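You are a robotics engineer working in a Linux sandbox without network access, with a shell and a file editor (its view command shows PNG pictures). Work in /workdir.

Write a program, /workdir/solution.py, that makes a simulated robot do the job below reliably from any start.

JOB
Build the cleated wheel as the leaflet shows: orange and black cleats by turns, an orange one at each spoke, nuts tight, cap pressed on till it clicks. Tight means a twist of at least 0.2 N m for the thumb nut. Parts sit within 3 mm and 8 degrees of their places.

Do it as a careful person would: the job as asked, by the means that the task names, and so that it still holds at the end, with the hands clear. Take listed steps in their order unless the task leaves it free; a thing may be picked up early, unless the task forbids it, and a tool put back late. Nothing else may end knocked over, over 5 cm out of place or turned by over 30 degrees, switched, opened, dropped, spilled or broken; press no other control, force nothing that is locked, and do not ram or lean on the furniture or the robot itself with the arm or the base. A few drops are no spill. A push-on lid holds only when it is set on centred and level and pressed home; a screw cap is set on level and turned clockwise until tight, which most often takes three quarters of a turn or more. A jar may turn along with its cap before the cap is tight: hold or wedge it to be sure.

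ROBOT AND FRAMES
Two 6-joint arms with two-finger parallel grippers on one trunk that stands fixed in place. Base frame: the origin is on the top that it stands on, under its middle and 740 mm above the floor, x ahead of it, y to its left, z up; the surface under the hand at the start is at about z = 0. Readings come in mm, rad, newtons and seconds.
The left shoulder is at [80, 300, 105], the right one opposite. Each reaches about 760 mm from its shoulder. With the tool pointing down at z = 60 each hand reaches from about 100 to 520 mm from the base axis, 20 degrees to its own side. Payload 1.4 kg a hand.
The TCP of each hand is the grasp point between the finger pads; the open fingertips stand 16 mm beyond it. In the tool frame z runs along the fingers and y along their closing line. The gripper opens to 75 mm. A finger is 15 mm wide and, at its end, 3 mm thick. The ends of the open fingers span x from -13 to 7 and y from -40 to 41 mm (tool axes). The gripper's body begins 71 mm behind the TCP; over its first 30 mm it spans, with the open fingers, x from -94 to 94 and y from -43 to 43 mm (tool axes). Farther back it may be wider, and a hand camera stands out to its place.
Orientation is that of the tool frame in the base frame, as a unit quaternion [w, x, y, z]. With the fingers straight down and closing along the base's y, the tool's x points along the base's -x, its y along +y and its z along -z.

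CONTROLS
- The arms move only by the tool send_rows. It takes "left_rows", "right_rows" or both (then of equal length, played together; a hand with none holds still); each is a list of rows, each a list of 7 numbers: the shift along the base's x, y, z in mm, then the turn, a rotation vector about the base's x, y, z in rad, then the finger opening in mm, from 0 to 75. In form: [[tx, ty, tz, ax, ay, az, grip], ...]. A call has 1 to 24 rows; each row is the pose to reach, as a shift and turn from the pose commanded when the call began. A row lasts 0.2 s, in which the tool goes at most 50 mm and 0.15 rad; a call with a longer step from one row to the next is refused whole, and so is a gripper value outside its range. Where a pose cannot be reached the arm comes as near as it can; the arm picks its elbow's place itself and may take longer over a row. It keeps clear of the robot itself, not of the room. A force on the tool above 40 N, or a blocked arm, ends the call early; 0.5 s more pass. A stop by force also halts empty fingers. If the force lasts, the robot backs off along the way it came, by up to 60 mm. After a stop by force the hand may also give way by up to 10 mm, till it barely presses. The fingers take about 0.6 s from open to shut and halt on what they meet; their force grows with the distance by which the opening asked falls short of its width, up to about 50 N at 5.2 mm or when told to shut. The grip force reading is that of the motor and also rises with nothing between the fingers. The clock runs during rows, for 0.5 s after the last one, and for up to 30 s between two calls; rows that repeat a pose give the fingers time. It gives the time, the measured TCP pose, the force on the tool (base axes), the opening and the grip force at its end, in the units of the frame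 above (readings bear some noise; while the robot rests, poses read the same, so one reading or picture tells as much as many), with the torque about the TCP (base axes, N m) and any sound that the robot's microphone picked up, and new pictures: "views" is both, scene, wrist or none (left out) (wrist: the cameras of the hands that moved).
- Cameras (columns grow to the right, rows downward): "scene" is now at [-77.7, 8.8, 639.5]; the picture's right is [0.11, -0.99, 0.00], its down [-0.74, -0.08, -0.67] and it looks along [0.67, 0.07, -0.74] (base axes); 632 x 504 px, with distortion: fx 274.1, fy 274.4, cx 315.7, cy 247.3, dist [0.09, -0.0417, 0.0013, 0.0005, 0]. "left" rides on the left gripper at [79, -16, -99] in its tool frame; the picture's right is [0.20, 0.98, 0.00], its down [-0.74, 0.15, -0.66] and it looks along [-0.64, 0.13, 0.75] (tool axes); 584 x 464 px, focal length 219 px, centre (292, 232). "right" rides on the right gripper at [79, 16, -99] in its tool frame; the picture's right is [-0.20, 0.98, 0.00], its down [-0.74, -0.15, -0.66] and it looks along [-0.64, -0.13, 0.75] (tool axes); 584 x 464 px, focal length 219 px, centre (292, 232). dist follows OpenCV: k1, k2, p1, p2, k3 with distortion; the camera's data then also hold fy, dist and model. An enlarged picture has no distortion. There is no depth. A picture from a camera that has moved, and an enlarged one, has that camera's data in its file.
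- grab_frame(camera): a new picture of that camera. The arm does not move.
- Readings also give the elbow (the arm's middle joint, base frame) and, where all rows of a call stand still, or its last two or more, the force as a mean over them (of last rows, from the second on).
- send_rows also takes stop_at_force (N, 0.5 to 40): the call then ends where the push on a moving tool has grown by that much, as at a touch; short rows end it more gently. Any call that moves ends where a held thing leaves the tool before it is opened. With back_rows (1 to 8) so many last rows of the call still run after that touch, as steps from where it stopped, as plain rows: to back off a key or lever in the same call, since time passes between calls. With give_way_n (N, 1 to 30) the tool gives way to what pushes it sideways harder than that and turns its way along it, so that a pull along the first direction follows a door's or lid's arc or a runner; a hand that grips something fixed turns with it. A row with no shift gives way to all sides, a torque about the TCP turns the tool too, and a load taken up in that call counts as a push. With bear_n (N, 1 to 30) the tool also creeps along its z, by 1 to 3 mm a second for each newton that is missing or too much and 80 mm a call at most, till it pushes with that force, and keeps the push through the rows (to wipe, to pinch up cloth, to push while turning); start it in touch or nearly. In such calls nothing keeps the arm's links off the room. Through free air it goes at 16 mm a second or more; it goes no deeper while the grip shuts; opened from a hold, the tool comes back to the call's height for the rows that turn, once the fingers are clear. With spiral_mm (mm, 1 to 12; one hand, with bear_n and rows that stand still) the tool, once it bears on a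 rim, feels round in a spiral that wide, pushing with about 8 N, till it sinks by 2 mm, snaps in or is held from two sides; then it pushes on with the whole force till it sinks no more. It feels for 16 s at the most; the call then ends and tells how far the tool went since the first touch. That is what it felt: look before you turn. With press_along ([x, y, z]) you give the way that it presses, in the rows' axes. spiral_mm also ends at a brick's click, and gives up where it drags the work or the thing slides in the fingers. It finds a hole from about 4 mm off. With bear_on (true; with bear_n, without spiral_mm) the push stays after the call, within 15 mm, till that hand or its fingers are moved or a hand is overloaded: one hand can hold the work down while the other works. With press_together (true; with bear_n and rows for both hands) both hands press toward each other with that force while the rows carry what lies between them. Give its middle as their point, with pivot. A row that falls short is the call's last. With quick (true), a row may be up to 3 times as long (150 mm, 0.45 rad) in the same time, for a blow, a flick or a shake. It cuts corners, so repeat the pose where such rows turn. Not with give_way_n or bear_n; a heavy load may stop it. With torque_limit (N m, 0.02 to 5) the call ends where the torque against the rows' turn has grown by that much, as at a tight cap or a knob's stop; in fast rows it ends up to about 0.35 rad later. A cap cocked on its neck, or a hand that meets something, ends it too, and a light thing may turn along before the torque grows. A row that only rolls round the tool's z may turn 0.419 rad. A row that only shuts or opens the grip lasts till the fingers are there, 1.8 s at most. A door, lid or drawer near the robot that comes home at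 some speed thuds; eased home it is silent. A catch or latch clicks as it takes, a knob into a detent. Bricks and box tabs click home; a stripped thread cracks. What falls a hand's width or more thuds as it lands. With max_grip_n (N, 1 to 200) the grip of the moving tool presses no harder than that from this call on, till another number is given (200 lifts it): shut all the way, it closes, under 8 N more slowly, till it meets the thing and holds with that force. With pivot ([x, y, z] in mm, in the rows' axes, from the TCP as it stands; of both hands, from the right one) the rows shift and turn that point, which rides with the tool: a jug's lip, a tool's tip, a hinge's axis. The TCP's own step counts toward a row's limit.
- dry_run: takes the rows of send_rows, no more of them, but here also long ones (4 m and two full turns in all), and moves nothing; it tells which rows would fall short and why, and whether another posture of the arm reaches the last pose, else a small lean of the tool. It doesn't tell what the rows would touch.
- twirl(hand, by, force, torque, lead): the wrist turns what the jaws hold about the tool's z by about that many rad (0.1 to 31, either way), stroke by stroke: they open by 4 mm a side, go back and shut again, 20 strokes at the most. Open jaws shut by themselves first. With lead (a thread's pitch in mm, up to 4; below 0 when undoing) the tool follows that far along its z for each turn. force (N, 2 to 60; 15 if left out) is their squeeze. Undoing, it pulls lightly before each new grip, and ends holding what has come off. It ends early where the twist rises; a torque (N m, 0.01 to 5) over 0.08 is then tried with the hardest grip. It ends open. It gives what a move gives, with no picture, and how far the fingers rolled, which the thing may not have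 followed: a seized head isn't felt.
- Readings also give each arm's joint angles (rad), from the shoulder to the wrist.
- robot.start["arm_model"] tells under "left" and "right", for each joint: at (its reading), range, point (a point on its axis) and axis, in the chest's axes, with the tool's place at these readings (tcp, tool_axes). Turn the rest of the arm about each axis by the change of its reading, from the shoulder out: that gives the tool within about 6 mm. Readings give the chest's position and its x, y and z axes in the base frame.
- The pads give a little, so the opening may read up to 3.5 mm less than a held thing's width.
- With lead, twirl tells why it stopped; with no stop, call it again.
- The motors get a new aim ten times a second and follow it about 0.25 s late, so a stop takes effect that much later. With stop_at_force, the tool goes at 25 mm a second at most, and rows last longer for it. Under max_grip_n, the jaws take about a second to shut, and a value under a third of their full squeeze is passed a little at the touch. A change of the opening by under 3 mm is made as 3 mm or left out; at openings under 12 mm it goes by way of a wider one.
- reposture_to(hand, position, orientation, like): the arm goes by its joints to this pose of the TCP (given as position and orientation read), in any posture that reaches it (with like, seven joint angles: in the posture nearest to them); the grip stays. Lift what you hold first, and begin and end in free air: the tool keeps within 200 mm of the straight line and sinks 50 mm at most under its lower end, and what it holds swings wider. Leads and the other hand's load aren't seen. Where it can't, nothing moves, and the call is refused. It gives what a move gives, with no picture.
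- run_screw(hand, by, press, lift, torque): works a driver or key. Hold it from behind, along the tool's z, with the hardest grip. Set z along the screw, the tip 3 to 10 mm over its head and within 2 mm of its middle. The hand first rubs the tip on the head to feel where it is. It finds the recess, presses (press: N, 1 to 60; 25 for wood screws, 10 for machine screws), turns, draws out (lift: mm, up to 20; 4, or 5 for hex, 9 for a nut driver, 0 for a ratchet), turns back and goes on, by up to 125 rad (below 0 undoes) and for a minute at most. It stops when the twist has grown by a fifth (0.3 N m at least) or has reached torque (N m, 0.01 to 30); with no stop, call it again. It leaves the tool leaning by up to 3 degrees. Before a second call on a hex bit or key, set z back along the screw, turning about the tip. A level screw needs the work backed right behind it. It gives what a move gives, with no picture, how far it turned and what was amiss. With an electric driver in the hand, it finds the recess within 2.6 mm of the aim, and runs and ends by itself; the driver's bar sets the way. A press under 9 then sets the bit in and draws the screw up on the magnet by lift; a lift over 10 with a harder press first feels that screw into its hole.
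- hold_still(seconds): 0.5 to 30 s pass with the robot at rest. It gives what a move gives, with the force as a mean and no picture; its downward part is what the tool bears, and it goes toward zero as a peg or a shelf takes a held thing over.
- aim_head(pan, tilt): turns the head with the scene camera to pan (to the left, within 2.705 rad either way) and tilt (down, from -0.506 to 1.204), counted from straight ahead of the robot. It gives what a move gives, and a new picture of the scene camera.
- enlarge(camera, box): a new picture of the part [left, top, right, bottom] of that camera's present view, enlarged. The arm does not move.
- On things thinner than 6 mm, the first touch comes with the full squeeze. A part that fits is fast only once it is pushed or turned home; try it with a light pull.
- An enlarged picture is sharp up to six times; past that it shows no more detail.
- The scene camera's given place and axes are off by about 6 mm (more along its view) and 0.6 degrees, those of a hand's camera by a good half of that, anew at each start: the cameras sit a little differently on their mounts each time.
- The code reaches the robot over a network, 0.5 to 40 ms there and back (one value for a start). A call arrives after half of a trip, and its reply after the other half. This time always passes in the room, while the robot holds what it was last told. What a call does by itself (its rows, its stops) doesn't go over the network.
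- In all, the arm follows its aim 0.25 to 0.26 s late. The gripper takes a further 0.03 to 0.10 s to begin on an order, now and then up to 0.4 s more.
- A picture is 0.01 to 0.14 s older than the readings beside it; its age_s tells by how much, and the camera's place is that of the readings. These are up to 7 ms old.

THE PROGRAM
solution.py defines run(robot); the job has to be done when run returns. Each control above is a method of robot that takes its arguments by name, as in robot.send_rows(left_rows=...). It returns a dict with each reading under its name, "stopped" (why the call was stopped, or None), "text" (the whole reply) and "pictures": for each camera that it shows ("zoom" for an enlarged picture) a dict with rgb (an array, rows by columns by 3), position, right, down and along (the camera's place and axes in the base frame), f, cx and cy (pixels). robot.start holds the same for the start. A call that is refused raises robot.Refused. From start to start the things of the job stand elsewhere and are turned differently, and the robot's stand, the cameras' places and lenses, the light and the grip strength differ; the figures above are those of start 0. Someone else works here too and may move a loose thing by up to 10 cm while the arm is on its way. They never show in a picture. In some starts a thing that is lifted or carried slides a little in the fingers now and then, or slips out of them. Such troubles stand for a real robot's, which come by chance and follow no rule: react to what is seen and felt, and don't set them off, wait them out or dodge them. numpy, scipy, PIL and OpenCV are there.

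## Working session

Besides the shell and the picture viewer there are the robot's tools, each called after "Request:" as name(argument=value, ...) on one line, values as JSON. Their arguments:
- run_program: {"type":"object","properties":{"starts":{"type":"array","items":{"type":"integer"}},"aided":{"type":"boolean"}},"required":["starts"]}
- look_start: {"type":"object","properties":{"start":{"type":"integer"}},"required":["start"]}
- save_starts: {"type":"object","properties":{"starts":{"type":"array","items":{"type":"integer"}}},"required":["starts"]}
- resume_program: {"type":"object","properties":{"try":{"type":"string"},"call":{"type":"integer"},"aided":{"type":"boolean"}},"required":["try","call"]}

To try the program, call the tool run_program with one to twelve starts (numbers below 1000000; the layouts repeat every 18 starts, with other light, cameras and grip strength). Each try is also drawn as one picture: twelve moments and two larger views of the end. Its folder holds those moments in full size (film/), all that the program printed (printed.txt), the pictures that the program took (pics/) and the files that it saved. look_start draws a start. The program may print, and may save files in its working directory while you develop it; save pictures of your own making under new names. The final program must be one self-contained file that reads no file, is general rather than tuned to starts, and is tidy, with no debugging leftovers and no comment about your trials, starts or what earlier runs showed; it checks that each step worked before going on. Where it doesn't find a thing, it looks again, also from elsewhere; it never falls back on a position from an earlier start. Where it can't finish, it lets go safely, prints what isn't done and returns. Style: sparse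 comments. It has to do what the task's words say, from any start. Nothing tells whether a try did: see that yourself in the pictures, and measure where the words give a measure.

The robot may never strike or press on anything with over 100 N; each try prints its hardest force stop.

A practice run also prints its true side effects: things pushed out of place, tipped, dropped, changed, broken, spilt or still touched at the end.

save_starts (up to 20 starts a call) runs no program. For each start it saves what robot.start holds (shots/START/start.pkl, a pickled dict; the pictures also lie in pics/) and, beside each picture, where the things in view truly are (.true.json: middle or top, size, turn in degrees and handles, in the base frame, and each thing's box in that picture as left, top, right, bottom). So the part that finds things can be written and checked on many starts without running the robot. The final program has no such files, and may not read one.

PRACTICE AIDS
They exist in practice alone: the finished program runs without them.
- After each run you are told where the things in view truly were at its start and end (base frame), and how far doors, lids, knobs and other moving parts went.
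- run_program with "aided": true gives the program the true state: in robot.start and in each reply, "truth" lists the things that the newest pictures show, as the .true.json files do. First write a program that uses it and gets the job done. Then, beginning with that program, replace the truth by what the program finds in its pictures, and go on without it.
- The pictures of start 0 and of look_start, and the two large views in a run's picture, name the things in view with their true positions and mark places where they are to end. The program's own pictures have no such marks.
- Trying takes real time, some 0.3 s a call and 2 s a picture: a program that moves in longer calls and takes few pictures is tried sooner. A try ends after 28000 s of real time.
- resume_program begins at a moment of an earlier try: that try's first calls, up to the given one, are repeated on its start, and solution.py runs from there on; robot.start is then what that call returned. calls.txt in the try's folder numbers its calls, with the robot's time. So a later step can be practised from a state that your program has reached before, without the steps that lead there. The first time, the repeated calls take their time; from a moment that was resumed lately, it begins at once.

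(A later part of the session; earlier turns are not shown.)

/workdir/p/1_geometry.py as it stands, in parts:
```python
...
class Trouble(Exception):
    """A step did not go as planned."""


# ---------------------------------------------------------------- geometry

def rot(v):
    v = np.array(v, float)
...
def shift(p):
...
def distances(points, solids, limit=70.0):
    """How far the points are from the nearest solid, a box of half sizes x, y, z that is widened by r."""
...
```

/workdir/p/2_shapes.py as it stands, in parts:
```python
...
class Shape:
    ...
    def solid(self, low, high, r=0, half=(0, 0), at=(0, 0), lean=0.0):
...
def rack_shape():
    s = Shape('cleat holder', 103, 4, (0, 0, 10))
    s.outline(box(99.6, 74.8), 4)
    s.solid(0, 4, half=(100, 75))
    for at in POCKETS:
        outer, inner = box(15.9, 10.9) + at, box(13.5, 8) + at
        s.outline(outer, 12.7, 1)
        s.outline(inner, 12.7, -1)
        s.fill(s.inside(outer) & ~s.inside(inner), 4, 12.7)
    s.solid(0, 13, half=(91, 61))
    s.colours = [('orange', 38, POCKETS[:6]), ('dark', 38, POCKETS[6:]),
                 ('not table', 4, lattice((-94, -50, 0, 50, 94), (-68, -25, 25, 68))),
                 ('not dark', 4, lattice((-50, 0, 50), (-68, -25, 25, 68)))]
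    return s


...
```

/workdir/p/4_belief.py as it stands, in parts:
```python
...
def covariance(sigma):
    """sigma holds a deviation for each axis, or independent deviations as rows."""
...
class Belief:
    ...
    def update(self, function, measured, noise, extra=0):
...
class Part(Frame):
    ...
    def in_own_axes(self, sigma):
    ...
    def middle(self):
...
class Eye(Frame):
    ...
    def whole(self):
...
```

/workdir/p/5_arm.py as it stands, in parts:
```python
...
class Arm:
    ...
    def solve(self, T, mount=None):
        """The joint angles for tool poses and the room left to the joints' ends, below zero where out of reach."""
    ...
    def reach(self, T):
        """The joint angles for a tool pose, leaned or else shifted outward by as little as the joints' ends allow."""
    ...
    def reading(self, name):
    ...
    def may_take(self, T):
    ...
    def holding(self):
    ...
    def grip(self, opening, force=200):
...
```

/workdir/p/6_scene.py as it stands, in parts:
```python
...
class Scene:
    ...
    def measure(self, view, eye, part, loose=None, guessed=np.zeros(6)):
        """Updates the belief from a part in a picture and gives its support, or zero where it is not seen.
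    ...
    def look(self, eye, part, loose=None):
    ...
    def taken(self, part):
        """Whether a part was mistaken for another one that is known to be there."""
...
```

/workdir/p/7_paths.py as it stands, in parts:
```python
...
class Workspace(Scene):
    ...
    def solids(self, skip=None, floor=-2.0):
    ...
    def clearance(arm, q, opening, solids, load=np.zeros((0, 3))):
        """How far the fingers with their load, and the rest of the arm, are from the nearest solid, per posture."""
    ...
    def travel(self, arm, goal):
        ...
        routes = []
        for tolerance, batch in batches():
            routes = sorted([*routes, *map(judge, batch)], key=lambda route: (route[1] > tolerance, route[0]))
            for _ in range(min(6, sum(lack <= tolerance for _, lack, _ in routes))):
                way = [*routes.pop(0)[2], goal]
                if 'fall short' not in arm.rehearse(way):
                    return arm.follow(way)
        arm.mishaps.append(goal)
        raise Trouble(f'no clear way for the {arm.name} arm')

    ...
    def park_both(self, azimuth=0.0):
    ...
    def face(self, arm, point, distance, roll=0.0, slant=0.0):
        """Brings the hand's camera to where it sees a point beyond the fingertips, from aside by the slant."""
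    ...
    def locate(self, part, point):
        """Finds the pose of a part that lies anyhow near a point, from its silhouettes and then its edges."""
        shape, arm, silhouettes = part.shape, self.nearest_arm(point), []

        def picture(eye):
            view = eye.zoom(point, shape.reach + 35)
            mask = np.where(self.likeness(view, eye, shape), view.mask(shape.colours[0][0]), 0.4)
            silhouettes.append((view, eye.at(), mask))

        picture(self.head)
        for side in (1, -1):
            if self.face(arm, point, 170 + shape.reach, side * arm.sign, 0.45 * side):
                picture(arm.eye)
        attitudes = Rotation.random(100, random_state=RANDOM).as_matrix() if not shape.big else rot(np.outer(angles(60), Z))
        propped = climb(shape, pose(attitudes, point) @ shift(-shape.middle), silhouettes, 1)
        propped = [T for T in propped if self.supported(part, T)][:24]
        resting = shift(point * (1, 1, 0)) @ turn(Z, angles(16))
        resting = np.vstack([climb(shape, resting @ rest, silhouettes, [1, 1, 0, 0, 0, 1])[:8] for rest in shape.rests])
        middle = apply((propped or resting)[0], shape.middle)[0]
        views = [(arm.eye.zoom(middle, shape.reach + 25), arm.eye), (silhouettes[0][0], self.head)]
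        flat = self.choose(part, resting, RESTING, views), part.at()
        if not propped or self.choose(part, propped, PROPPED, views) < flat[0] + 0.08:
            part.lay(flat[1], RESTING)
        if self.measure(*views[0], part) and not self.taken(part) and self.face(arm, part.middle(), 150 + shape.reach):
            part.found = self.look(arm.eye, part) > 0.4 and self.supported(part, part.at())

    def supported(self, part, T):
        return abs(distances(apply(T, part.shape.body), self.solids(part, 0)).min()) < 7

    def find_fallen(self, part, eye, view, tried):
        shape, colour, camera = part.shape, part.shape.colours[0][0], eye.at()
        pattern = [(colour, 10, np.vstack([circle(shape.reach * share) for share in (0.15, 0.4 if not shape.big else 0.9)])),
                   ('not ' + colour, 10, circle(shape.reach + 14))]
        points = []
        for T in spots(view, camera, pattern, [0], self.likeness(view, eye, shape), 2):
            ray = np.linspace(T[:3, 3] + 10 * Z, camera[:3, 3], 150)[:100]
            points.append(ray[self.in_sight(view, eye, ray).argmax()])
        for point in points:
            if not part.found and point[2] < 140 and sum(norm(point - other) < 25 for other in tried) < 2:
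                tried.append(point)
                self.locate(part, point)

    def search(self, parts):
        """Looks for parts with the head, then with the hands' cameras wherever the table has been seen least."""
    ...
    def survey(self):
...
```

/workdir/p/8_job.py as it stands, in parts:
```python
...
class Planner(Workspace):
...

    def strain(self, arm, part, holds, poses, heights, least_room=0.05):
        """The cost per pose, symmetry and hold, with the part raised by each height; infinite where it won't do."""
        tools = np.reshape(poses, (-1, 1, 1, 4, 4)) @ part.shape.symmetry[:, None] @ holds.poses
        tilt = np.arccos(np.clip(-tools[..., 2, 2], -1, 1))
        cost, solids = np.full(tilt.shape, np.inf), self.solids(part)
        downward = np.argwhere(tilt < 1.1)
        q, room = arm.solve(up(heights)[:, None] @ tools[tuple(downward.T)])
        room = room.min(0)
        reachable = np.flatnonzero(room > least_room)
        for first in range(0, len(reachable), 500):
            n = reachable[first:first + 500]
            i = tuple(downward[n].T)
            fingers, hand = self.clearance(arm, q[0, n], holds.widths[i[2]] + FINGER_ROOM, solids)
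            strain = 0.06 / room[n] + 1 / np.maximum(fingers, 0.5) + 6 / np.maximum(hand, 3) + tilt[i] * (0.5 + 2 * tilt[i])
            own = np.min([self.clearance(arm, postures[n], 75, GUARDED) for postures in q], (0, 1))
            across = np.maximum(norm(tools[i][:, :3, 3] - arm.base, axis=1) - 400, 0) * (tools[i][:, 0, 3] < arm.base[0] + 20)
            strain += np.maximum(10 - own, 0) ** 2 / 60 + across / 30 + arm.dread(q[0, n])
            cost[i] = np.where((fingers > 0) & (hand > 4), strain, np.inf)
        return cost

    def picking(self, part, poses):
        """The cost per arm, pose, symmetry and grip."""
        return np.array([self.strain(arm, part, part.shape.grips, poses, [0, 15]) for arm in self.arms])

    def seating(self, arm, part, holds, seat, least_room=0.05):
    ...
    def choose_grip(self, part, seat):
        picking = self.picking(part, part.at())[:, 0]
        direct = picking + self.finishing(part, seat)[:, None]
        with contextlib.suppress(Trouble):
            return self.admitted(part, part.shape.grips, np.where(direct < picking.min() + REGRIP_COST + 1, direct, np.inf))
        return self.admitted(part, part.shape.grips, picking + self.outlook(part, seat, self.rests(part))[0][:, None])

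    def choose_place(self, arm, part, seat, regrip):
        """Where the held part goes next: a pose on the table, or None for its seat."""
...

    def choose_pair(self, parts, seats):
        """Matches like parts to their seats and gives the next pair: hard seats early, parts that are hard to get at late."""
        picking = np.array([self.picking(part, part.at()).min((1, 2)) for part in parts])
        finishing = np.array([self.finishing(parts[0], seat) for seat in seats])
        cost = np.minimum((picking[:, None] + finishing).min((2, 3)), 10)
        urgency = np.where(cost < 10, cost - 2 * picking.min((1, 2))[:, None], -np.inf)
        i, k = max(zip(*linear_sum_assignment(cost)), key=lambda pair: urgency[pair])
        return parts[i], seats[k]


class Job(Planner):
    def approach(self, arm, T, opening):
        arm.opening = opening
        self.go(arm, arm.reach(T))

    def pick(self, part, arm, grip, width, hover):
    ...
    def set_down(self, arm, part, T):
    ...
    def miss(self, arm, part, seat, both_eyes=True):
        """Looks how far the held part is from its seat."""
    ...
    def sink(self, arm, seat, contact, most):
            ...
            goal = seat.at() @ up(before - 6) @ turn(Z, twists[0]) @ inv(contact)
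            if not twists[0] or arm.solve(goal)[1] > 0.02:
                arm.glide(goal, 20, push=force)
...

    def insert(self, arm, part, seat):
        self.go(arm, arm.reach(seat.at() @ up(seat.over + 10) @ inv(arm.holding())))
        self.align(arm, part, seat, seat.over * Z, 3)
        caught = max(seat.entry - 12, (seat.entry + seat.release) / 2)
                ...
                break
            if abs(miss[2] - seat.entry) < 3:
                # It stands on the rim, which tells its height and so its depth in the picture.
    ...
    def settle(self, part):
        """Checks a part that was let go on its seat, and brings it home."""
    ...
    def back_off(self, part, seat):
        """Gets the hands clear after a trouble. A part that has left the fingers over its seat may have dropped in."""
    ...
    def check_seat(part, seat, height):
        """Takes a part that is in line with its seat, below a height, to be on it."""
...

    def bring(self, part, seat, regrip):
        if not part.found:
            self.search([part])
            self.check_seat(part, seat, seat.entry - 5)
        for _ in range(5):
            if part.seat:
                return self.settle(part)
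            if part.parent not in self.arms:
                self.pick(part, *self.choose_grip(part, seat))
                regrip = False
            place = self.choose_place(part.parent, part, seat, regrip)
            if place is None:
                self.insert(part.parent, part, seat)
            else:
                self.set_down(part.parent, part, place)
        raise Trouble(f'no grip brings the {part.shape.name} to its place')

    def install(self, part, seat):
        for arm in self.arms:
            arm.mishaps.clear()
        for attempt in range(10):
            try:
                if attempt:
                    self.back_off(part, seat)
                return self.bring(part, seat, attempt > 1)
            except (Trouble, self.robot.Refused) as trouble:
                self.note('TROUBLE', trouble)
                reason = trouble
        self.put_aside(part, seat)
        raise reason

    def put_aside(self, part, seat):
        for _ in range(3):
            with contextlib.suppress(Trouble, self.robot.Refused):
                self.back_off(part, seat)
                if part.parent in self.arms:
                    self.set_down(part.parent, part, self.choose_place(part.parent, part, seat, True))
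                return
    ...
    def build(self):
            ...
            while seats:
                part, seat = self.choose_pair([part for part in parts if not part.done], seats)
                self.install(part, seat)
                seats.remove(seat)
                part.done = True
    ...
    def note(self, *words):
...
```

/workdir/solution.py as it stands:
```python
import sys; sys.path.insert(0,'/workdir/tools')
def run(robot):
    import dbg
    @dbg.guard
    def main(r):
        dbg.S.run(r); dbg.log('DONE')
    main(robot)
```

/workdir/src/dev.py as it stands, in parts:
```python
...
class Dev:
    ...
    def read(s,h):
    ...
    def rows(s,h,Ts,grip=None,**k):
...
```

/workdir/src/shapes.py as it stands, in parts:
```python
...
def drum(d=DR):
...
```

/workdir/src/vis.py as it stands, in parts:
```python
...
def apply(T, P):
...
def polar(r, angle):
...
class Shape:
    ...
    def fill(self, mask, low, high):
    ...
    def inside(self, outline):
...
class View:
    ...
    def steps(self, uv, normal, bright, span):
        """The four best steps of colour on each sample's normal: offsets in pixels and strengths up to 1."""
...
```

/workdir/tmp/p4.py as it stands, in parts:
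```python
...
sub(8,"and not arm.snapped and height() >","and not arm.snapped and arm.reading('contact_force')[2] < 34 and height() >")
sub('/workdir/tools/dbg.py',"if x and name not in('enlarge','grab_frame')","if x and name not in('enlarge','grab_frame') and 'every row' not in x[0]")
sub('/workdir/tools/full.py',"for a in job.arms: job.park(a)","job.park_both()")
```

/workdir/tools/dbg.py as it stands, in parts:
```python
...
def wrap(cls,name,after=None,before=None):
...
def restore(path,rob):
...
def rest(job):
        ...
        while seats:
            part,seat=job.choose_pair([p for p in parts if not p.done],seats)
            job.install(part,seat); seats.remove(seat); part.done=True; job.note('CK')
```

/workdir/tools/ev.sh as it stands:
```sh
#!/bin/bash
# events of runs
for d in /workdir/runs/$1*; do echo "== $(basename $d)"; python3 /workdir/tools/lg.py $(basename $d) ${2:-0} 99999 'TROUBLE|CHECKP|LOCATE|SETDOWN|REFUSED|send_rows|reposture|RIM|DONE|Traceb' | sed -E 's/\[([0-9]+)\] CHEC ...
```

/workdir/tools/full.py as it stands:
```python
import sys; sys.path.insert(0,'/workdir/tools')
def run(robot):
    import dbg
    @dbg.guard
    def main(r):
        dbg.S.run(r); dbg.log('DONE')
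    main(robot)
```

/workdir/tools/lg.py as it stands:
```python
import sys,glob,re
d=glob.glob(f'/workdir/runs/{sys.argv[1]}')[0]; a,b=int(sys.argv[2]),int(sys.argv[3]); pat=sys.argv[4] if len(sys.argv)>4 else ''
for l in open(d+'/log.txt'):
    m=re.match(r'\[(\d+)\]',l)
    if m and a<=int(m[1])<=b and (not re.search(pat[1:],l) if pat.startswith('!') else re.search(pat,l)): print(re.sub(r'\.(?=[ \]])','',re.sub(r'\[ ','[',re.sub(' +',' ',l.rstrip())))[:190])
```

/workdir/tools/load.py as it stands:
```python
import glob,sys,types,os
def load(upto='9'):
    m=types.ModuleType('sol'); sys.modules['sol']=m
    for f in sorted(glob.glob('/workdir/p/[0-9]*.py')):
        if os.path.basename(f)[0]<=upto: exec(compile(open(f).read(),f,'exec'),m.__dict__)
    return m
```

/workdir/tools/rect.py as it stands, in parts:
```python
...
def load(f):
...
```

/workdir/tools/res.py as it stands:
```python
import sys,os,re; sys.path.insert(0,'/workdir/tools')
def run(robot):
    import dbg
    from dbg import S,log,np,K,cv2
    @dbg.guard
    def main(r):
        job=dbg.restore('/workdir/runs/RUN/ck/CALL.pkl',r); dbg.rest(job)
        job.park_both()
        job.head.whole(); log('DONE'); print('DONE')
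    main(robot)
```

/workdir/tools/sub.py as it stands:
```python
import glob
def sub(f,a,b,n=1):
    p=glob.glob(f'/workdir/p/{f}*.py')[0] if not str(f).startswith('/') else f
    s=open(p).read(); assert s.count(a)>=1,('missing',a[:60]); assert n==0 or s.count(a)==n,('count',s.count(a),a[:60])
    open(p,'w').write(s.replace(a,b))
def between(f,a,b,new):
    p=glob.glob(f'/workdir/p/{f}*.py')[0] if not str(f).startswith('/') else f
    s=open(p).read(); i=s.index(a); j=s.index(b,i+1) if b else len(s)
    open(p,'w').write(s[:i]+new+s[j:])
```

```bash
cd /workdir && python3 tools/lg.py 053_start9 1060 1110 '!^.{0,8}match#[0-9]+ (scene|right) (stand|drum|clamp)' | cut -c1-130 | awk 'NR<32'; python3 tools/lg.py 053_start9 1090 1130 'LOCATE|PLAN|SEATED|STROKE|grip|miss|PECK' | cut -c1-120 | head -20;  python3 tools/lg.py 053_start13 1830 1900 'PLAN|move|grip|TROUBLE|SINK|PECK' | cut -c1-130
```

```text
[1060] match#837 right thumb nut sup 0.59 col 0.93 n 120 chi 0.0 [-0.1 -0 0.1 1.6 0.9 0.1]
[1060] match#838 right thumb nut loose sup 0.60 col 0.93 n 120 chi 0.0 [-0.1 0 0.1 2.6 1.4 1.2]
[1060] miss [-0.91 0.46 30.89 8.26 -2.47 4 ]
[1061] move right 1 [181 -314 136] err [-1.1 -0.1 -0.8] [-7 -5 6 -2 -6 -11] F [-0.4 -0.6 -0.3]
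[1062] match#839 right stand sup 0.62 col 1.00 n 184 chi 0.1 [-0.2 -0.1 -0 -0.1 -0.4 -0 ]
[1062] match right drum hidden
[1062] match#840 right clamp plate sup 0.71 col 1.00 n 356 chi 0.2 [-0.1 0.1 -0.1 1 -0.1 0.7]
[1063] match#841 right thumb nut sup 0.60 col 0.87 n 120 chi 0.0 [-0.1 -0 0.2 0.8 -0.5 -0 ]
[1063] match#842 right thumb nut loose sup 0.57 col 0.87 n 120 chi 0.7 [0.2 0.2 0.5 41.7 -38.1 -10.1]
[1063] miss [0.07 -1.07 20.71 0.84 4.09 4.59]
[1068] match#843 right stand sup 0.63 col 1.00 n 178 chi 0.3 [-0.2 0.1 0.2 0.2 -0.3 0.3]
[1068] match right drum hidden
[1068] match#844 right clamp plate sup 0.71 col 1.00 n 354 chi 0.2 [-0.1 0.1 0 0.8 0.4 0 ]
[1069] match#845 right thumb nut sup 0.60 col 0.87 n 119 chi 0.0 [-0.2 -0.1 0.2 0.7 -0.4 -0 ]
[1069] match#846 right thumb nut loose sup 0.61 col 0.87 n 119 chi 0.0 [-0.2 -0.2 0.3 1.1 -0.7 -0.4]
[1069] miss [0.13 -0.4 18.58 -18.09 10.19 2.19]
[1070] move right 2 [181 -314 119] err [-0.3 -0.4 1.3] [1 -4 -4 4 5 4] F [1.3 -0.1 1.1]
[1070] PECK [0.53 -0.22 5.81 2.54 -4.74 -2.92]
[1071] match#847 right stand sup 0.58 col 1.00 n 152 chi 0.1 [0.4 -0.3 -0.1 -2.8 0.7 -4.3]
[1071] match right drum hidden
[1071] match#848 right clamp plate sup 0.73 col 1.00 n 360 chi 0.1 [-0 -0.1 0.1 2.4 -0.7 1.8]
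[1072] match#849 right thumb nut sup 0.57 col 0.79 n 119 chi 0.5 [-0.3 -0.1 0.2 -1.1 6.2 0.5]
[1072] match#850 right thumb nut loose sup 0.59 col 0.79 n 119 chi 0.4 [-0.1 0.1 0.4 38.7 -23.1 -1.7]
[1072] miss [0.23 0 5.68 2.31 -1.29 -0.09]
[1073] grip right (np.float64(35.9),) 36.0 0.1
[1074] move right 5 [181 -314 170] err [-0.5 -1.5 0.3] [-16 -6 2 -3 -6 -14] F [0.1 1 -0.8]
[1075] match#851 right stand sup 0.59 col 1.00 n 196 chi 0.2 [-0 0.4 0 0.2 0.5 -0.9]
[1075] match right drum hidden
[1075] match#852 right clamp plate sup 0.72 col 1.00 n 422 chi 0.0 [0 0 -0.1 -0 0.5 -0.5]
[1076] match#853 right thumb nut sup 0.44 col 0.78 n 116 chi 1.0 [-0.5 -0.6 0.9 0.3 1.1 -0.4]
[1076] match#854 right thumb nut loose sup 0.44 col 0.76 n 116 chi 1.1 [-0.5 -0.7 1 0.2 0.9 -0.5]
[1092] LOCATE thumb nut [190 -333 86] True [182.6 -315 104.3] [-0.07 -0.04 1 ]
[1095] SEATED [0.12 0.05 5.39 -1.95 0.62 -0.01]
[1101] grip right (0, 30) 24.9 26.1
[1102] STROKE 16 [0.04 0.06 0.03] 5.4
[1103] grip right (36,) 36.0 0.0
[1105] grip right (0, 30) 25.2 26.2
[1106] STROKE 16 [-0.03 -0.04 0.02] 5.2
[1107] grip right (36,) 36.0 0.1
[1109] grip right (0, 30) 24.9 26.1
[1110] STROKE 16 [-0.09 -0.05 0.02] 5.0
[1111] grip right (36,) 36.0 0.1
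[1113] grip right (0, 30) 25.2 25.8
[1114] STROKE 16 [-0.16 -0.03 0.05] 4.8
[1115] grip right (36,) 36.0 0.0
[1117] grip right (0, 30) 24.9 25.5
[1118] STROKE 16 [-0.02 -0.06 0.01] 4.6
[1119] grip right (36,) 36.0 0.1
[1121] grip right (0, 30) 24.9 32.1
[1122] STROKE 16 [-0.01 -0.04 0.02] 4.4
[1123] grip right (36,) 36.0 0.0
[1833] PLAN bearing 2.44 right 3 28.0 [0 0 50]
[1835] move right 2 [471 43 77] err [-0.2 -0 -0.1] [-0 -4 8 -6 -1 -0] F [-3.5 -2.1 -0.8]
[1837] move right 4 [470 43 47] err [-1.9 -0.8 -4.9] [2 1 16 -9 3 0] F [-0.9 -1.1 -0.2]
[1839] move right 2 [470 43 27] err [-0.6 1.8 2 ] [1 -3 -2 -0 -7 3] F [-0.2 0.2 0.5]
[1842] grip right (0,) 34.8 52.6
[1843] move right 6 [470 44 87] err [-2.1 -0.6 -6.8] [0 1 21 -10 -6 -2] F [-1.9 -0.5 -1.3]
[1846] move right 2 [224 -326 168] err [0.2 0.4 -0.4] [5 4 -1 1 3 2] F [0.7 1.8 -0.8]
[1849] move right 1 [224 -326 158] err [-1.5 0.4 0.6] [2 -3 -2 8 2 -3] F [0.9 0.3 0.3]
[1852] move right 1 [224 -326 153] err [-1.1 0.6 1.2] [2 0 -6 8 2 11] F [0.4 0 0.2]
[1865] move right 1 [224 -326 152] err [0.1 -0.2 -0.7] [-4 8 -2 4 -4 -5] F [0.7 -0.7 -1.8]
[1868] move right 2 [224 -326 135] err [0.5 0.5 6.6] [6 -15 -17 8 3 8] F [-0.9 -1.3 5.9]
[1868] PECK [-0.29 0.98 30.69 19.67 -7.51 -2.61]
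[1869] move right 1 [224 -326 136] err [0.8 0.3 4.7] [-5 -2 -16 10 -9 -4] F [-2 0.1 5.3]
[1869] SINK 0 29.4 [-2 0.1 5.3] 8
[1870] move right 1 [224 -326 135] err [0.6 0.6 4.8] [7 2 -20 12 4 7] F [-1.9 -0.5 7.6]
[1870] SINK 3 28.3 [-1.9 -0.5 7.6] 8
[1871] move right 1 [224 -326 134] err [0.3 0.8 3.5] [7 -12 -7 2 3 5] F [-1.1 -0.1 8.8]
[1871] SINK 6 25.8 [-1.1 -0.1 8.8] 8
[1872] move right 1 [224 -326 131] err [0.1 0.1 2.1] [-0 1 -9 7 -2 -4] F [-2.4 0.5 11 ]
[1872] SINK 9 21.9 [-2.4 0.5 11 ] 8
[1873] move right 1 [224 -326 127] err [-0.1 -0.2 4.3] [1 -8 -12 9 2 2] F [-0.4 -0.4 11.3]
[1873] SINK 9 20.2 [-0.4 -0.4 11.3] 8
[1874] move right 1 [224 -326 126] err [-0.1 -0 -1.6] [1 9 1 0 1 -2] F [-0.4 0.2 10.4]
[1874] SINK 12 12.5 [-0.4 0.2 10.4] 8
[1875] move right 1 [224 -326 118] err [-0.5 0.5 2.6] [1 -14 -3 4 -0 3] F [-2.1 -1.4 15.4]
[1875] SINK 12 9.2 [-2.1 -1.4 15.4] 8
[1876] move right 1 [224 -326 115] err [-0.6 0.5 5.7] [-2 -10 -17 17 -4 -3] F [-3.8 0.1 17.8]
[1876] SINK 12 8.9 [-3.8 0.1 17.8] 8
[1877] move right 1 [224 -326 114] err [-1.3 0.4 5.1] [2 -7 -17 19 3 6] F [-3.5 -3 21.2]
[1877] SINK 15 8.0 [-3.5 -3 21.2] 8
[1878] move right 1 [224 -327 113] err [-0.8 -0.4 6.2] [-7 -2 -23 21 -1 13] F [-2.8 0.7 19.8]
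[1878] SINK 15 8.2 [-2.8 0.7 19.8] 7
[1879] move right 1 [223 -325 114] err [-0.4 -0.1 4.6] [6 -5 -16 21 -6 -65] F [-1.1 -2 17.9]
[1879] SINK 15 6.8 [-1.1 -2 17.9] 6
[1880] move right 1 [223 -325 112] err [-1.9 0.6 4.2] [2 -5 -16 27 -11 -59] F [-1.8 -0.6 20.9]
[1880] SINK 18 5.0 [-1.8 -0.6 20.9] 6
[1881] move right 1 [225 -327 110] err [0.2 1.3 5.9] [-0 3 -24 27 -10 -27] F [-0.8 -0.2 19.5]
[1881] SINK 18 4.9 [-0.8 -0.2 19.5] 5
[1883] TROUBLE the right arm stopped: out of reach
[1884] grip right (0,) 35.1 53.5
[1885] move right 5 [226 -325 165] err [1.6 0.6 -2.5] [7 20 -1 -1 2 4] F [0 -1.6 -2.6]
[1887] move right 3 [225 -321 167] err [0.8 0.8 0.1] [0 -1 0 -4 -5 -3] F [0.3 0.2 -0.2]
[1890] move right 2 [226 -322 153] err [-0.2 0.6 -1.5] [2 7 1 1 -3 -6] F [0.5 1.1 0.5]
[1893] move right 1 [226 -323 148] err [-1.4 0.6 -0.1] [0 -5 2 3 -4 -2] F [-0.2 0.8 -0.8]
[1896] move right 1 [226 -323 147] err [-0.2 -0.2 -1.5] [-4 9 0 1 -4 -5] F [0.3 1 -1.3]
[1899] move right 2 [227 -323 130] err [0.1 0.1 7.3] [4 -13 -20 14 3 2] F [-1.6 0 4.8]
[1899] PECK [-0.02 0.5 31.32 19.81 -2.64 0.38]
[1900] move right 1 [227 -323 132] err [0.3 -0.1 5.3] [2 -7 -16 10 1 -6] F [-1.9 0.9 5 ]
[1900] SINK 0 30.6 [-1.9 0.9 5 ] 8
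```

```bash
cd /workdir && sed -n 30,121p p/1_geometry.py
```

```text
def rotvec(R):
    return Rotation.from_matrix(R.reshape(-1, 3, 3)).as_rotvec().reshape(R.shape[:-1])


def pose(R, p):
    T = np.zeros((*np.broadcast_shapes(np.shape(R)[:-2], np.shape(p)[:-1]), 4, 4))
    T[..., :3, :3], T[..., :3, 3], T[..., 3, 3] = R, p, 1
    return T


def shift(p):
    return pose(np.eye(3), p)


def up(z):
    return shift(np.multiply.outer(z, Z))


def turn(axis, angle):
    return pose(rot(np.multiply.outer(angle, axis)), (0, 0, 0))


def twist(x):
    return pose(rot(x[..., 3:]), x[..., :3])


def untwist(T):
    return np.concatenate([T[..., :3, 3], rotvec(T[..., :3, :3])], -1)


def apply(T, P):
    return np.asarray(P, float) @ T[..., :3, :3].swapaxes(-1, -2) + T[..., None, :3, 3]


def unit(v):
    return v / np.maximum(norm(v, axis=-1, keepdims=True), 1e-9)


def polar(r, angle):
    return np.stack([r * np.cos(angle), r * np.sin(angle)], -1)


def angles(n):
    return np.arange(n) * 2 * np.pi / n


def circle(r, n=24):
    return polar(r, angles(n))


def turned(points, angle):
    return np.array(points) @ rot(Z * angle)[:2, :2].T


def box(x, y):
    return np.array([(-x, -y), (x, -y), (x, y), (-x, y), (-x, -y)])


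def lattice(*axes):
    return np.array(list(itertools.product(*axes)), float)


def level(points, z):
    return np.c_[points, np.full(len(points), z)]


def dense(waypoints, n):
    legs = [np.linspace(a, b, n, endpoint=False) for a, b in zip(waypoints, waypoints[1:])]
    return np.vstack([*legs, waypoints[-1]])


def outside(a, b):
    """The signed distance from a corner, given the distances beyond its two faces."""
    return np.hypot(np.maximum(a, 0), np.maximum(b, 0)) + np.minimum(np.maximum(a, b), 0)


def distances(points, solids, limit=70.0):
    """How far the points are from the nearest solid, a box of half sizes x, y, z that is widened by r."""
    flat = np.reshape(points, (-1, 3)).astype('f4')
    gaps = np.full(len(flat), float(limit))
    for T, (x, y, z, r) in solids:
        P = abs((flat - T[:3, 3].astype('f4')) @ T[:3, :3].astype('f4')).T
        a, b, c = P[0] - x, P[1] - y, P[2] - z
        near = np.flatnonzero((c < limit) & (a < r + limit) & (b < r + limit))
        gaps[near] = np.minimum(gaps[near], outside(outside(a[near], b[near]) - r, c[near]))
    return gaps.reshape(np.shape(points)[:-1])


def cheapest(cost):
    return np.unravel_index(np.argmin(cost), np.shape(cost))
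```

```bash
cd /workdir && python3 - <<'E'
import sys; sys.path.insert(0,'tools')
from sub import *
# rack pockets
sub(2,"""        s.fill(s.inside(outer) & ~s.inside(inner), 4, 12.7)
    s.solid(0, 13, half=(91, 61))
""","""        s.fill(s.inside(outer) & ~s.inside(inner), 4, 12.7)
        s.solid(0, 13, half=(16, 11), at=at)
""")
# support
between(7,"        if self.measure(*views[0], part) and not self.taken","    def find_fallen(",'''        if self.measure(*views[0], part) and not self.taken(part) and self.face(arm, part.middle(), 150 + shape.reach):
            part.found = self.look(arm.eye, part) > 0.4 and self.supported(part, part.at())
        if part.found:
            self.ground(part)

    def supported(self, part, T):
        return abs(distances(apply(T, part.shape.body), self.solids(part, 0)).min()) < 7

    def ground(self, part):
        """Takes in that a part neither floats nor reaches into the table."""
        P = apply(part.at(), part.shape.body)
        rise = min(-distances(P, self.solids(part, 0)).min(), max(-P[:, 2].min(), 0))
        if rise:
            self.belief.update(part.at, up(rise + 0.5) @ part.at(), covariance(part.in_own_axes([100, 100, 0.5, 3, 3, 3])))

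''')
# grazing grips
sub(8,'''poses, heights, least_room=0.05):
        """The cost per pose''','''poses, heights, least_room=0.05, graze=0):
        """The cost per pose''')
sub(8,"""            cost[i] = np.where((fingers > 0) & (hand > 4), strain, np.inf)
""","""            cost[i] = np.where((fingers > -graze) & (hand > 4), strain + (fingers < 0) * (5 - 2 * fingers), np.inf)
""")
sub(8,'''    def picking(self, part, poses):
        """The cost per arm, pose, symmetry and grip."""
        return np.array([self.strain(arm, part, part.shape.grips, poses, [0, 15]) for arm in self.arms])
''','''    def picking(self, part, poses, graze=0):
        """The cost per arm, pose, symmetry and grip. The open fingers may brush things by graze."""
        return np.array([self.strain(arm, part, part.shape.grips, poses, [0, 15], graze=graze) for arm in self.arms])
''')
sub(8,"picking = self.picking(part, part.at())[:, 0]","picking = self.picking(part, part.at(), 5)[:, 0]")
between(8,"    def choose_pair(","class Job(",'''    def choose_pair(self, parts, seats):
        """Matches like parts to their seats and gives the next pair.

        Fallen parts and hard seats come early, parts that are hard to get at late.
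        """
        picking = np.array([self.picking(part, part.at()).min((1, 2)) for part in parts])
        finishing = np.array([self.finishing(parts[0], seat) for seat in seats])
        cost = np.minimum((picking[:, None] + finishing).min((2, 3)), 10)
        haste = [20 * part.lost - 2 * least for part, least in zip(parts, picking.min((1, 2)))]
        i, k = max(zip(*linear_sum_assignment(cost)), key=lambda pair: cost[pair] % 10 + haste[pair[0]])
        return parts[i], seats[k]


''')
sub(8,"if not twists[0] or arm.solve(goal)[1] > 0.02:","if not twists[0] or arm.solve(goal)[1] > 0.02 and arm.may_take(goal):")
sub(8,"if abs(miss[2] - seat.entry) < 3:","if abs(miss[2] - seat.entry) < 3 + 2 * attempt:")
sub(8,'''    def insert(self, arm, part, seat):
        self.go(arm, arm.reach(seat.at() @ up(seat.over + 10) @ inv(arm.holding())))
''','''    def skirt(self, arm, goal):
        """Leads the tool round the open drum on its way to a pose at the far side."""
        here, there = (np.array([arm.at(), goal])[:, :2, 3] - self.drum.at()[:2, 3]) @ (1, 1j)
        swing = np.angle(here / there)
        via = shift((*polar(125, np.angle(there) + swing / 2) - (there.real, there.imag), 0)) @ goal
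        q, room = arm.solve(via[None])
        if abs(swing) > 1.5 and room > 0.05 and min(self.clearance(arm, q, 40, self.solids() + GUARDED)) > MARGIN:
            with contextlib.suppress(NoWay):
                self.go(arm, q[0])

    def insert(self, arm, part, seat):
        over = seat.at() @ up(seat.over + 10) @ inv(arm.holding())
        if part in self.cleats:
            self.skirt(arm, over)
        self.go(arm, arm.reach(over))
''')
sub(1,'''    """A step did not go as planned."""
''','''    """A step did not go as planned."""


class NoWay(Trouble):
    """A move was not begun."""
''')
sub(7,"raise Trouble(f'no clear way for the {arm.name} arm')","raise NoWay(f'no clear way for the {arm.name} arm')")
between(8,"    def bring(","    def put_aside(",'''    def bring(self, part, seat, regrip):
        for _ in range(5):
            if part.seat:
                return self.settle(part)
            if part.parent not in self.arms:
                self.pick(part, *self.choose_grip(part, seat))
                regrip = False
            place = self.choose_place(part.parent, part, seat, regrip)
            if place is None:
                self.insert(part.parent, part, seat)
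            else:
                self.set_down(part.parent, part, place)
        raise Trouble(f'no grip brings the {part.shape.name} to its place')

    def install(self, parts, seats):
        """Puts one of the like parts on one of the seats, and gives these two."""
        for arm in self.arms:
            arm.mishaps.clear()
        part, seat = self.choose_pair(parts, seats)
        for attempt in range(14):
            try:
                if attempt:
                    self.back_off(part, seat)
                if not part.found:
                    self.search([part])
                    self.check_seat(part, seat, seat.entry - 5)
                if attempt and not part.seat and part.parent not in self.arms:
                    part, seat = self.choose_pair(parts, seats)
                self.bring(part, seat, attempt > 1)
                return part, seat
            except (Trouble, self.robot.Refused) as trouble:
                self.note('TROUBLE', trouble)
                reason = trouble
        self.put_aside(part, seat)
        raise reason

''')
sub(8,"""                part, seat = self.choose_pair([part for part in parts if not part.done], seats)
                self.install(part, seat)
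""","""                part, seat = self.install([part for part in parts if not part.done], seats)
""")
sub('/workdir/tools/dbg.py',"""            part,seat=job.choose_pair([p for p in parts if not p.done],seats)
            job.install(part,seat); seats""","""            part,seat=job.install([p for p in parts if not p.done],seats); seats""")
E
grep -n "suppress" p/*.py; cat tools/mkres.sh
```

```text
p/5_arm.py:164:            with contextlib.suppress(self.robot.Refused):
p/7_paths.py:61:            with contextlib.suppress(Trouble):
p/7_paths.py:105:        with contextlib.suppress(Trouble):
p/7_paths.py:132:            with contextlib.suppress(Trouble):
p/8_job.py:103:        with contextlib.suppress(Trouble):
p/8_job.py:241:            with contextlib.suppress(NoWay):
p/8_job.py:418:            with contextlib.suppress(Trouble, self.robot.Refused):
p/8_job.py:456:        with contextlib.suppress(Trouble, robot.Refused):
#!/bin/bash
sed "s/RUN/$1/; s/CALL/$2/" /workdir/tools/res.py > /workdir/solution.py
```

```bash
cd /workdir && cat tools/res.py && cat > solution.py <<'E'
import sys; sys.path.insert(0,'/workdir/tools')
def run(robot):
    import dbg
    from dbg import S,log
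    @dbg.guard
    def main(r):
        job=dbg.restore('/workdir/runs/053_start2/ck/421.pkl',r)
        parts,seats=job.steps()[2]
        seats=[s for s in seats if not any(p.seat and S.np.allclose(s.local,p.seat.local) for p in parts)]
        for _ in range(3):
            part,seat=job.install([p for p in parts if not p.done],seats); seats.remove(seat); part.done=True; job.note('CK')
    main(robot)
E
```

```text
import sys,os,re; sys.path.insert(0,'/workdir/tools')
def run(robot):
    import dbg
    from dbg import S,log,np,K,cv2
    @dbg.guard
    def main(r):
        job=dbg.restore('/workdir/runs/RUN/ck/CALL.pkl',r); dbg.rest(job)
        job.park_both()
        job.head.whole(); log('DONE'); print('DONE')
    main(robot)
```

Request:
resume_program(try="053_start2", call=421)

```text
start 2: the program ran to its end; ended at 519 s after 136 calls; force stops 0; side effects: none; picture: runs/054_start2/film.png
truly, at the start (base frame, mm): wheel drum middle [235.0, 202.0, 23.0], turned -102.0 degrees; tall cleat middle [243.0, -193.0, 27.0], turned -85.0 degrees; low cleat middle [251.0, -292.0, 27.0], turned -85.0 degrees; tall cleat middle [247.0, -243.0, 27.0], turned -85.0 degrees; low cleat middle [255.0, -342.0, 27.0], turned -85.0 degrees; tall cleat middle [293.0, -189.0, 27.0], turned -85.0 degrees; low cleat middle [301.0, -288.0, 27.0], turned -85.0 degrees; tall cleat middle [297.0, -239.0, 27.0], turned -85.0 degrees; low cleat middle [305.0, -338.0, 27.0], turned -85.0 degrees; tall cleat middle [343.0, -185.0, 27.0], turned -85.0 degrees; low cleat middle [351.0, -284.0, 27.0], turned -85.0 degrees; tall cleat middle [347.0, -235.0, 27.0], turned -85.0 degrees; low cleat middle [355.0, -334.0, 27.0], turned -85.0 degrees; clamp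 plate middle [286.0, 397.0, 8.0], turned -84.0 degrees; flanged bearing middle [488.0, 246.0, 11.0], turned -71.0 degrees; thumb nut middle [162.0, -315.0, 13.0], turned -87.0 degrees
truly, at the end (base frame, mm): wheel drum middle [275.0, -76.0, 58.0], turned -90.0 degrees; tall cleat middle [315.0, -143.0, 58.0], turned -57.0 degrees; low cleat middle [210.0, -39.0, 58.0], turned 150.0 degrees; tall cleat middle [314.0, -8.0, 58.0], turned 60.0 degrees; low cleat middle [340.0, -38.0, 58.0], turned 30.0 degrees; tall cleat middle [196.0, -76.0, 58.0], turned -180.0 degrees; low cleat middle [300.0, -288.0, 27.0], turned -86.0 degrees; tall cleat middle [235.0, -8.0, 58.0], turned 120.0 degrees; low cleat middle [275.0, 0.0, 58.0], turned 89.0 degrees; tall cleat middle [353.0, -75.0, 58.0], turned 0.0 degrees; low cleat middle [275.0, -151.0, 58.0], turned -90.0 degrees; tall cleat middle [236.0, -143.0, 58.0], turned -121.0 degrees; low cleat middle [340.0, -113.0, 58.0], turned -30.0 degrees; clamp plate middle [286.0, 397.0, 8.0], turned -84.0 degrees; flanged bearing middle [488.0, 246.0, 11.0], turned -71.0 degrees; thumb nut middle [162.0, -315.0, 13.0], turned -87.0 degrees
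```

```bash
cd /workdir; python3 tools/lg.py 054_start2 0 9999 'PLAN|PECK|RIM|TROUBLE|SETDOWN|SEATED|LOCATE|send_rows|move' | cut -c1-110 | head -50; cp tools/full.py solution.py
```

```text
[424] PLAN black cleat 1.09 right 9 0.0 [0 0 50]
[426] move right 1 [354 -335 101] err [0.6 0.6 -0.8] [-1 4 -2 -1 -5 1] F [1.3 -0.2 -0.4]
[429] move right 3 [354 -334 71] err [-0.9 0.6 -0.9] [2 -3 7 -4 0 2] F [-0.9 -0.3 0 ]
[431] move right 2 [354 -335 51] err [-0.5 -0.4 -0.7] [-4 -2 4 -2 -4 -8] F [0.1 0.1 0.3]
[434] move right 7 [353 -336 109] err [0.3 0.1 0.2] [0 2 -3 2 -0 1] F [-0.2 0.5 -0.6]
[437] move right 2 [342 -114 143] err [-0.2 3.2 1 ] [4 7 -14 7 -8 -2] F [-1.4 -0.7 -0.9]
[441] move right 2 [342 -114 134] err [0.2 -0.7 0.4] [-2 -4 3 -4 -2 6] F [0.4 0.3 1 ]
[444] move right 1 [342 -114 131] err [-0.3 -0.8 -1.1] [-2 -3 8 -5 -1 -6] F [0.1 -0.2 -0.2]
[457] move right 1 [342 -113 130] err [1.1 0 0.4] [-0 3 -4 1 3 3] F [2.4 0.8 1.4]
[461] move right 2 [342 -113 114] err [-0.7 0.3 -0.3] [1 -3 5 -3 -2 -2] F [1 1.4 0.2]
[461] PECK [-0.82 0.02 33.75 2.24 1.55 2.66]
[462] move right 2 [342 -113 100] err [-0.2 -0.9 0.3] [-2 -6 7 -5 -0 2] F [-0.2 -0.1 0.6]
[466] move right 5 [343 -115 149] err [0.1 -0.9 -0.4] [-3 1 -0 2 -2 -5] F [-0.9 -0.2 -0.2]
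[469] SEATED [0.01 0.3 -0.05 -0.16 0.93 2.72]
[472] PLAN black cleat 1.07 right 2 0.0 [0 0 50]
[475] move right 1 [251 -293 101] err [0.1 -0.6 0.6] [2 -2 -2 2 6 5] F [1.3 -0.9 0.1]
[478] move right 4 [251 -293 71] err [-0.6 -0.3 -0.7] [3 5 -1 2 6 0] F [1 0.4 0.4]
[480] move right 2 [251 -293 50] err [0.2 -1.1 -0.9] [2 9 -4 1 8 -1] F [-0.4 0.6 0.2]
[483] move right 7 [251 -293 109] err [-0.1 0 1.2] [-0 -4 -2 3 0 4] F [-0.9 0.1 -1.3]
[488] move right 2 [164 -132 144] err [0.7 -0.9 -0.7] [-4 -1 4 -1 1 -6] F [1.2 -0.4 0.5]
[490] move right 2 [209 -37 144] err [-0.1 0.1 1.2] [-2 -6 1 -3 -4 1] F [-0.4 -0.3 -0.5]
[493] move right 2 [210 -37 134] err [-0.3 -0.6 -0.3] [-1 -7 8 -6 -2 -0] F [-0.3 0.2 0.7]
[496] move right 1 [210 -37 131] err [-0.3 -0.4 -0.4] [1 -8 11 -10 0 2] F [-0.3 -0.4 -0.6]
[499] move right 2 [210 -38 114] err [-0.1 -0.3 -0.1] [1 -4 5 -4 3 -1] F [-0.1 -0.2 0.8]
[499] PECK [-0.25 0.16 33.87 -2.93 2.2 2.38]
[500] move right 2 [210 -38 100] err [-0.5 -0.5 -0.3] [2 -5 7 -6 2 5] F [0.7 0.1 0.1]
[504] move right 6 [210 -38 149] err [0.2 -0.1 -0.3] [-1 -0 1 -1 0 -3] F [-0.4 -0.7 -0.4]
[507] SEATED [-0.06 0.16 -1 -0.56 -0.24 0.43]
[510] PLAN black cleat 1.04 right 9 0.0 [0 0 50]
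[512] move right 3 [350 -285 101] err [0.2 3 -0.1] [10 1 -1 -1 -1 6] F [0.7 1 -0.1]
[515] move right 4 [350 -284 71] err [-0.1 -0.2 0.1] [2 2 -2 2 5 8] F [-0.7 0.5 0.4]
[517] move right 3 [350 -285 51] err [-0.7 -0.5 -0.1] [-4 -3 4 -0 -5 -7] F [0.2 0.7 0.2]
[520] move right 7 [350 -286 110] err [0.3 0.1 1 ] [0 3 -7 7 -0 -2] F [0.1 -0.7 -0.9]
[523] move right 2 [275 -152 145] err [-0.9 -0.1 -0.6] [-3 -7 8 -6 -8 -2] F [-0.8 0.7 -0.5]
[527] move right 2 [276 -152 133] err [-0.8 -1.6 -1 ] [-2 -2 7 -1 1 0] F [0.1 -0.6 -0.6]
[530] move right 1 [275 -153 132] err [0.5 -0.6 0.3] [-0 2 -3 4 4 -4] F [0.6 0.5 0.2]
[534] move right 1 [275 -152 130] err [-0.6 0.3 -0.1] [4 -5 6 -4 3 -0] F [-0.2 -0.5 0.9]
[549] move right 2 [275 -152 113] err [-0.2 0 -0.2] [-0 -2 3 -3 -1 1] F [0.5 -0.8 -0.6]
[549] PECK [-0.09 -0.12 33.82 0.94 2.45 -1.48]
[550] move right 2 [275 -152 99] err [-0 0.1 -1 ] [1 -2 6 -6 1 -5] F [-0.7 0 -0.2]
[554] move right 6 [275 -152 148] err [0.5 -0.4 -0.9] [-3 -1 4 -4 -2 -7] F [0 0.3 -0.1]
[557] SEATED [-0.52 0.15 1 0.68 -0.93 3.69]
```

```bash
cd /workdir && for f in runs/0[2-5]*/log.txt; do awk -v f=$f '/PLAN/{p=$3" "$4; n++} /send_rows.*left the tool/{split(f,a,"/"); match($0,/row [0-9]+/); print a[2], p, "pick", n, substr($0,RSTART,RLENGTH)}' $f; done | tr '\n' ';'; echo; grep -l "left the tool" runs/*/calls.txt | wc -l; ls runs | wc -l; grep -c . runs/053_start13/calls.txt; sed -n 308,312p runs/053_start13/calls.txt | cut -c1-200;  sed -n 815,820p runs/053_start13/calls.txt | cut -c1-200
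```

```text
034_start2 thumb nut pick 15 row 9;035_start2 black cleat pick 11 row 19;040_start11 thumb nut pick 18 row 6;040_start13 black cleat pick 22 row 11;041_start1 black cleat pick 12 row 4;053_start13 orange cleat pick 6 row 7;053_start13 black cleat pick 15 row 15;053_start2 black cleat pick 10 row 3;
0
89
2010
308 296.5 s enlarge
309 300.2 s dry_run
310 302.1 s send_rows
311 302.8 s reposture_to
312 303.9 s send_rows
815 783.9 s send_rows
816 784.0 s enlarge
817 784.8 s dry_run
818 788.1 s send_rows
819 788.8 s reposture_to
820 789.9 s send_rows
```

```bash
cd /workdir && cat > tools/drops.py <<'E'
import sys,os,re; sys.path.insert(0,'/workdir/tools')
def run(robot):
    import dbg
    from dbg import S,log,np,St
    rng=np.random.default_rng(int(re.findall(r'\d+',os.getcwd())[-1]))
    P={'drum':.15,'clamp plate':.3,'thumb nut':.4,'bearing':.6,'cap':.6}
    class G: due=None; searches=0; seen=set()
    def picked(s,r,part,*a):
        if id(part) not in G.seen and rng.random()<P.get(part.shape.name,.28): G.due=rng.integers(1,16)
        G.seen.add(id(part))
    dbg.wrap(S.Job,'pick',picked)
    send=S.Arm.send
    def drop(s,poses,**o):
        if s.held and G.due is not None:
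            if G.due>=len(poses): G.due-=len(poses); G.due=max(G.due,1)
            else:
                k=G.due; G.due=None; part=np.array(poses[:k+2]); rows=s.rows(part)
                for row in rows[s.name+'_rows'][k:]: row[6]=min(75,float(s.reading('opening'))+25)
                s.read(s.robot.send_rows(**rows)); s.aim=part[-1]
                log('DROPPED',s.held.shape.name,s.held.middle().round()); G.searches=0
                raise S.Trouble('dropped')
        return send(s,poses,**o)
    S.Arm.send=drop
    def clear(s,*a,**k): G.due=None
    dbg.wrap(S.Job,'align',None,clear); dbg.wrap(S.Job,'let_go',None,clear)
    class Skip(Exception): pass
    def counted(s,parts):
        if parts[0].lost:
            G.searches+=1
            if G.searches>2: raise Skip(parts[0])
    def truth(s,r,parts):
        if parts[0].lost:
            s.head.whole(); m=parts[0].middle()
            t=[np.array(x.get('middle',[9e3]*3)) for x in St.truth]
            if t: log('FOUND',m.round(1),'err',(m-min(t,key=lambda p:np.linalg.norm(p-m))).round(1))
    dbg.wrap(S.Job,'search',truth,counted)
    @dbg.guard
    def main(r):
        job=S.Job(r); job.survey()
        for parts,seats in job.steps():
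            while seats:
                try: part,seat=job.install([p for p in parts if not p.done],seats)
                except Skip as e: part,seat=e.args[0],seats[-1]; log('TROUBLE SKIPPED',part.shape.name); print('skipped',part.shape.name)
                seats.remove(seat); part.done=True; G.searches=0; job.note('CK')
        job.park_both(); log('DONE')
    main(robot)
E
cp tools/drops.py solution.py; sed -i 's/TROUBLE|CHECKP/DROPPED|FOUND|TROUBLE|CHECKP/' tools/ev.sh; python3 -c "
import json;print(json.load(open('shots/0/pics/000_scene.true.json'))[:1] if True else 0)" 2>&1 | cut -c1-400; ls shots/0 shots/0/pics
```

```text
Traceback (most recent call last):
  File "<string>", line 2, in <module>
    import json;print(json.load(open('shots/0/pics/000_scene.true.json'))[:1] if True else 0)
                      ~~~~~~~~~~~~~~~~~~~~~~~~~~~~~~~~~~~~~~~~~~~~~~~~~~~^^^^
KeyError: slice(None, 1, None)
shots/0:
pics
start.pkl

shots/0/pics:
000_left.json
000_left.png
000_left.true.json
000_right.json
000_right.png
000_right.true.json
000_scene.json
000_scene.png
000_scene.true.json
```

```bash
cd /workdir && head -c 500 shots/0/pics/000_scene.true.json; echo; grep -n "truth" tools/*.py | head -5 | cut -c1-220
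```

```text
{"time_s": 0.0, "things": [{"name": "wheel drum", "centre": [252.0, 250.0, 23.0], "size": [150.0, 150.0, 46.0], "yaw": -95.0, "tilt": 0, "foot_top_z": [0.0, 46.0], "box": [200, 274, 265, 337]}, {"name": "tall cleat", "centre": [355.0, -171.0, 27.0], "size": [25.0, 14.0, 45.0], "yaw": -82.0, "tilt": 0, "foot_top_z": [4.0, 49.0], "box": [393, 279, 407, 291]}, {"name": "low cleat", "centre": [368.0, -270.0, 27.0], "size": [19.0, 14.0, 45.0], "yaw": -82.0, "tilt": 0, "foot_top_z": [4.0, 49.0], "box"
tools/dbg.py:9:class St: n=0; pic=0; truth=[]; t0=time.process_time(); last=None; rows=[]; m=[]
tools/dbg.py:19:            if r.get('truth'): St.truth=r['truth']
tools/drops.py:31:    def truth(s,r,parts):
tools/drops.py:34:            t=[np.array(x.get('middle',[9e3]*3)) for x in St.truth]
tools/drops.py:36:    dbg.wrap(S.Job,'search',truth,counted)
```

```bash
cd /workdir && sed -i "s/x.get('middle',\[9e3\]\*3)/x.get('centre',[9e3]*3)/; s/for x in St.truth\]/for x in (St.truth['things'] if isinstance(St.truth,dict) else St.truth)]/" tools/drops.py && cp tools/drops.py solution.py
```

```text
(no output)
```

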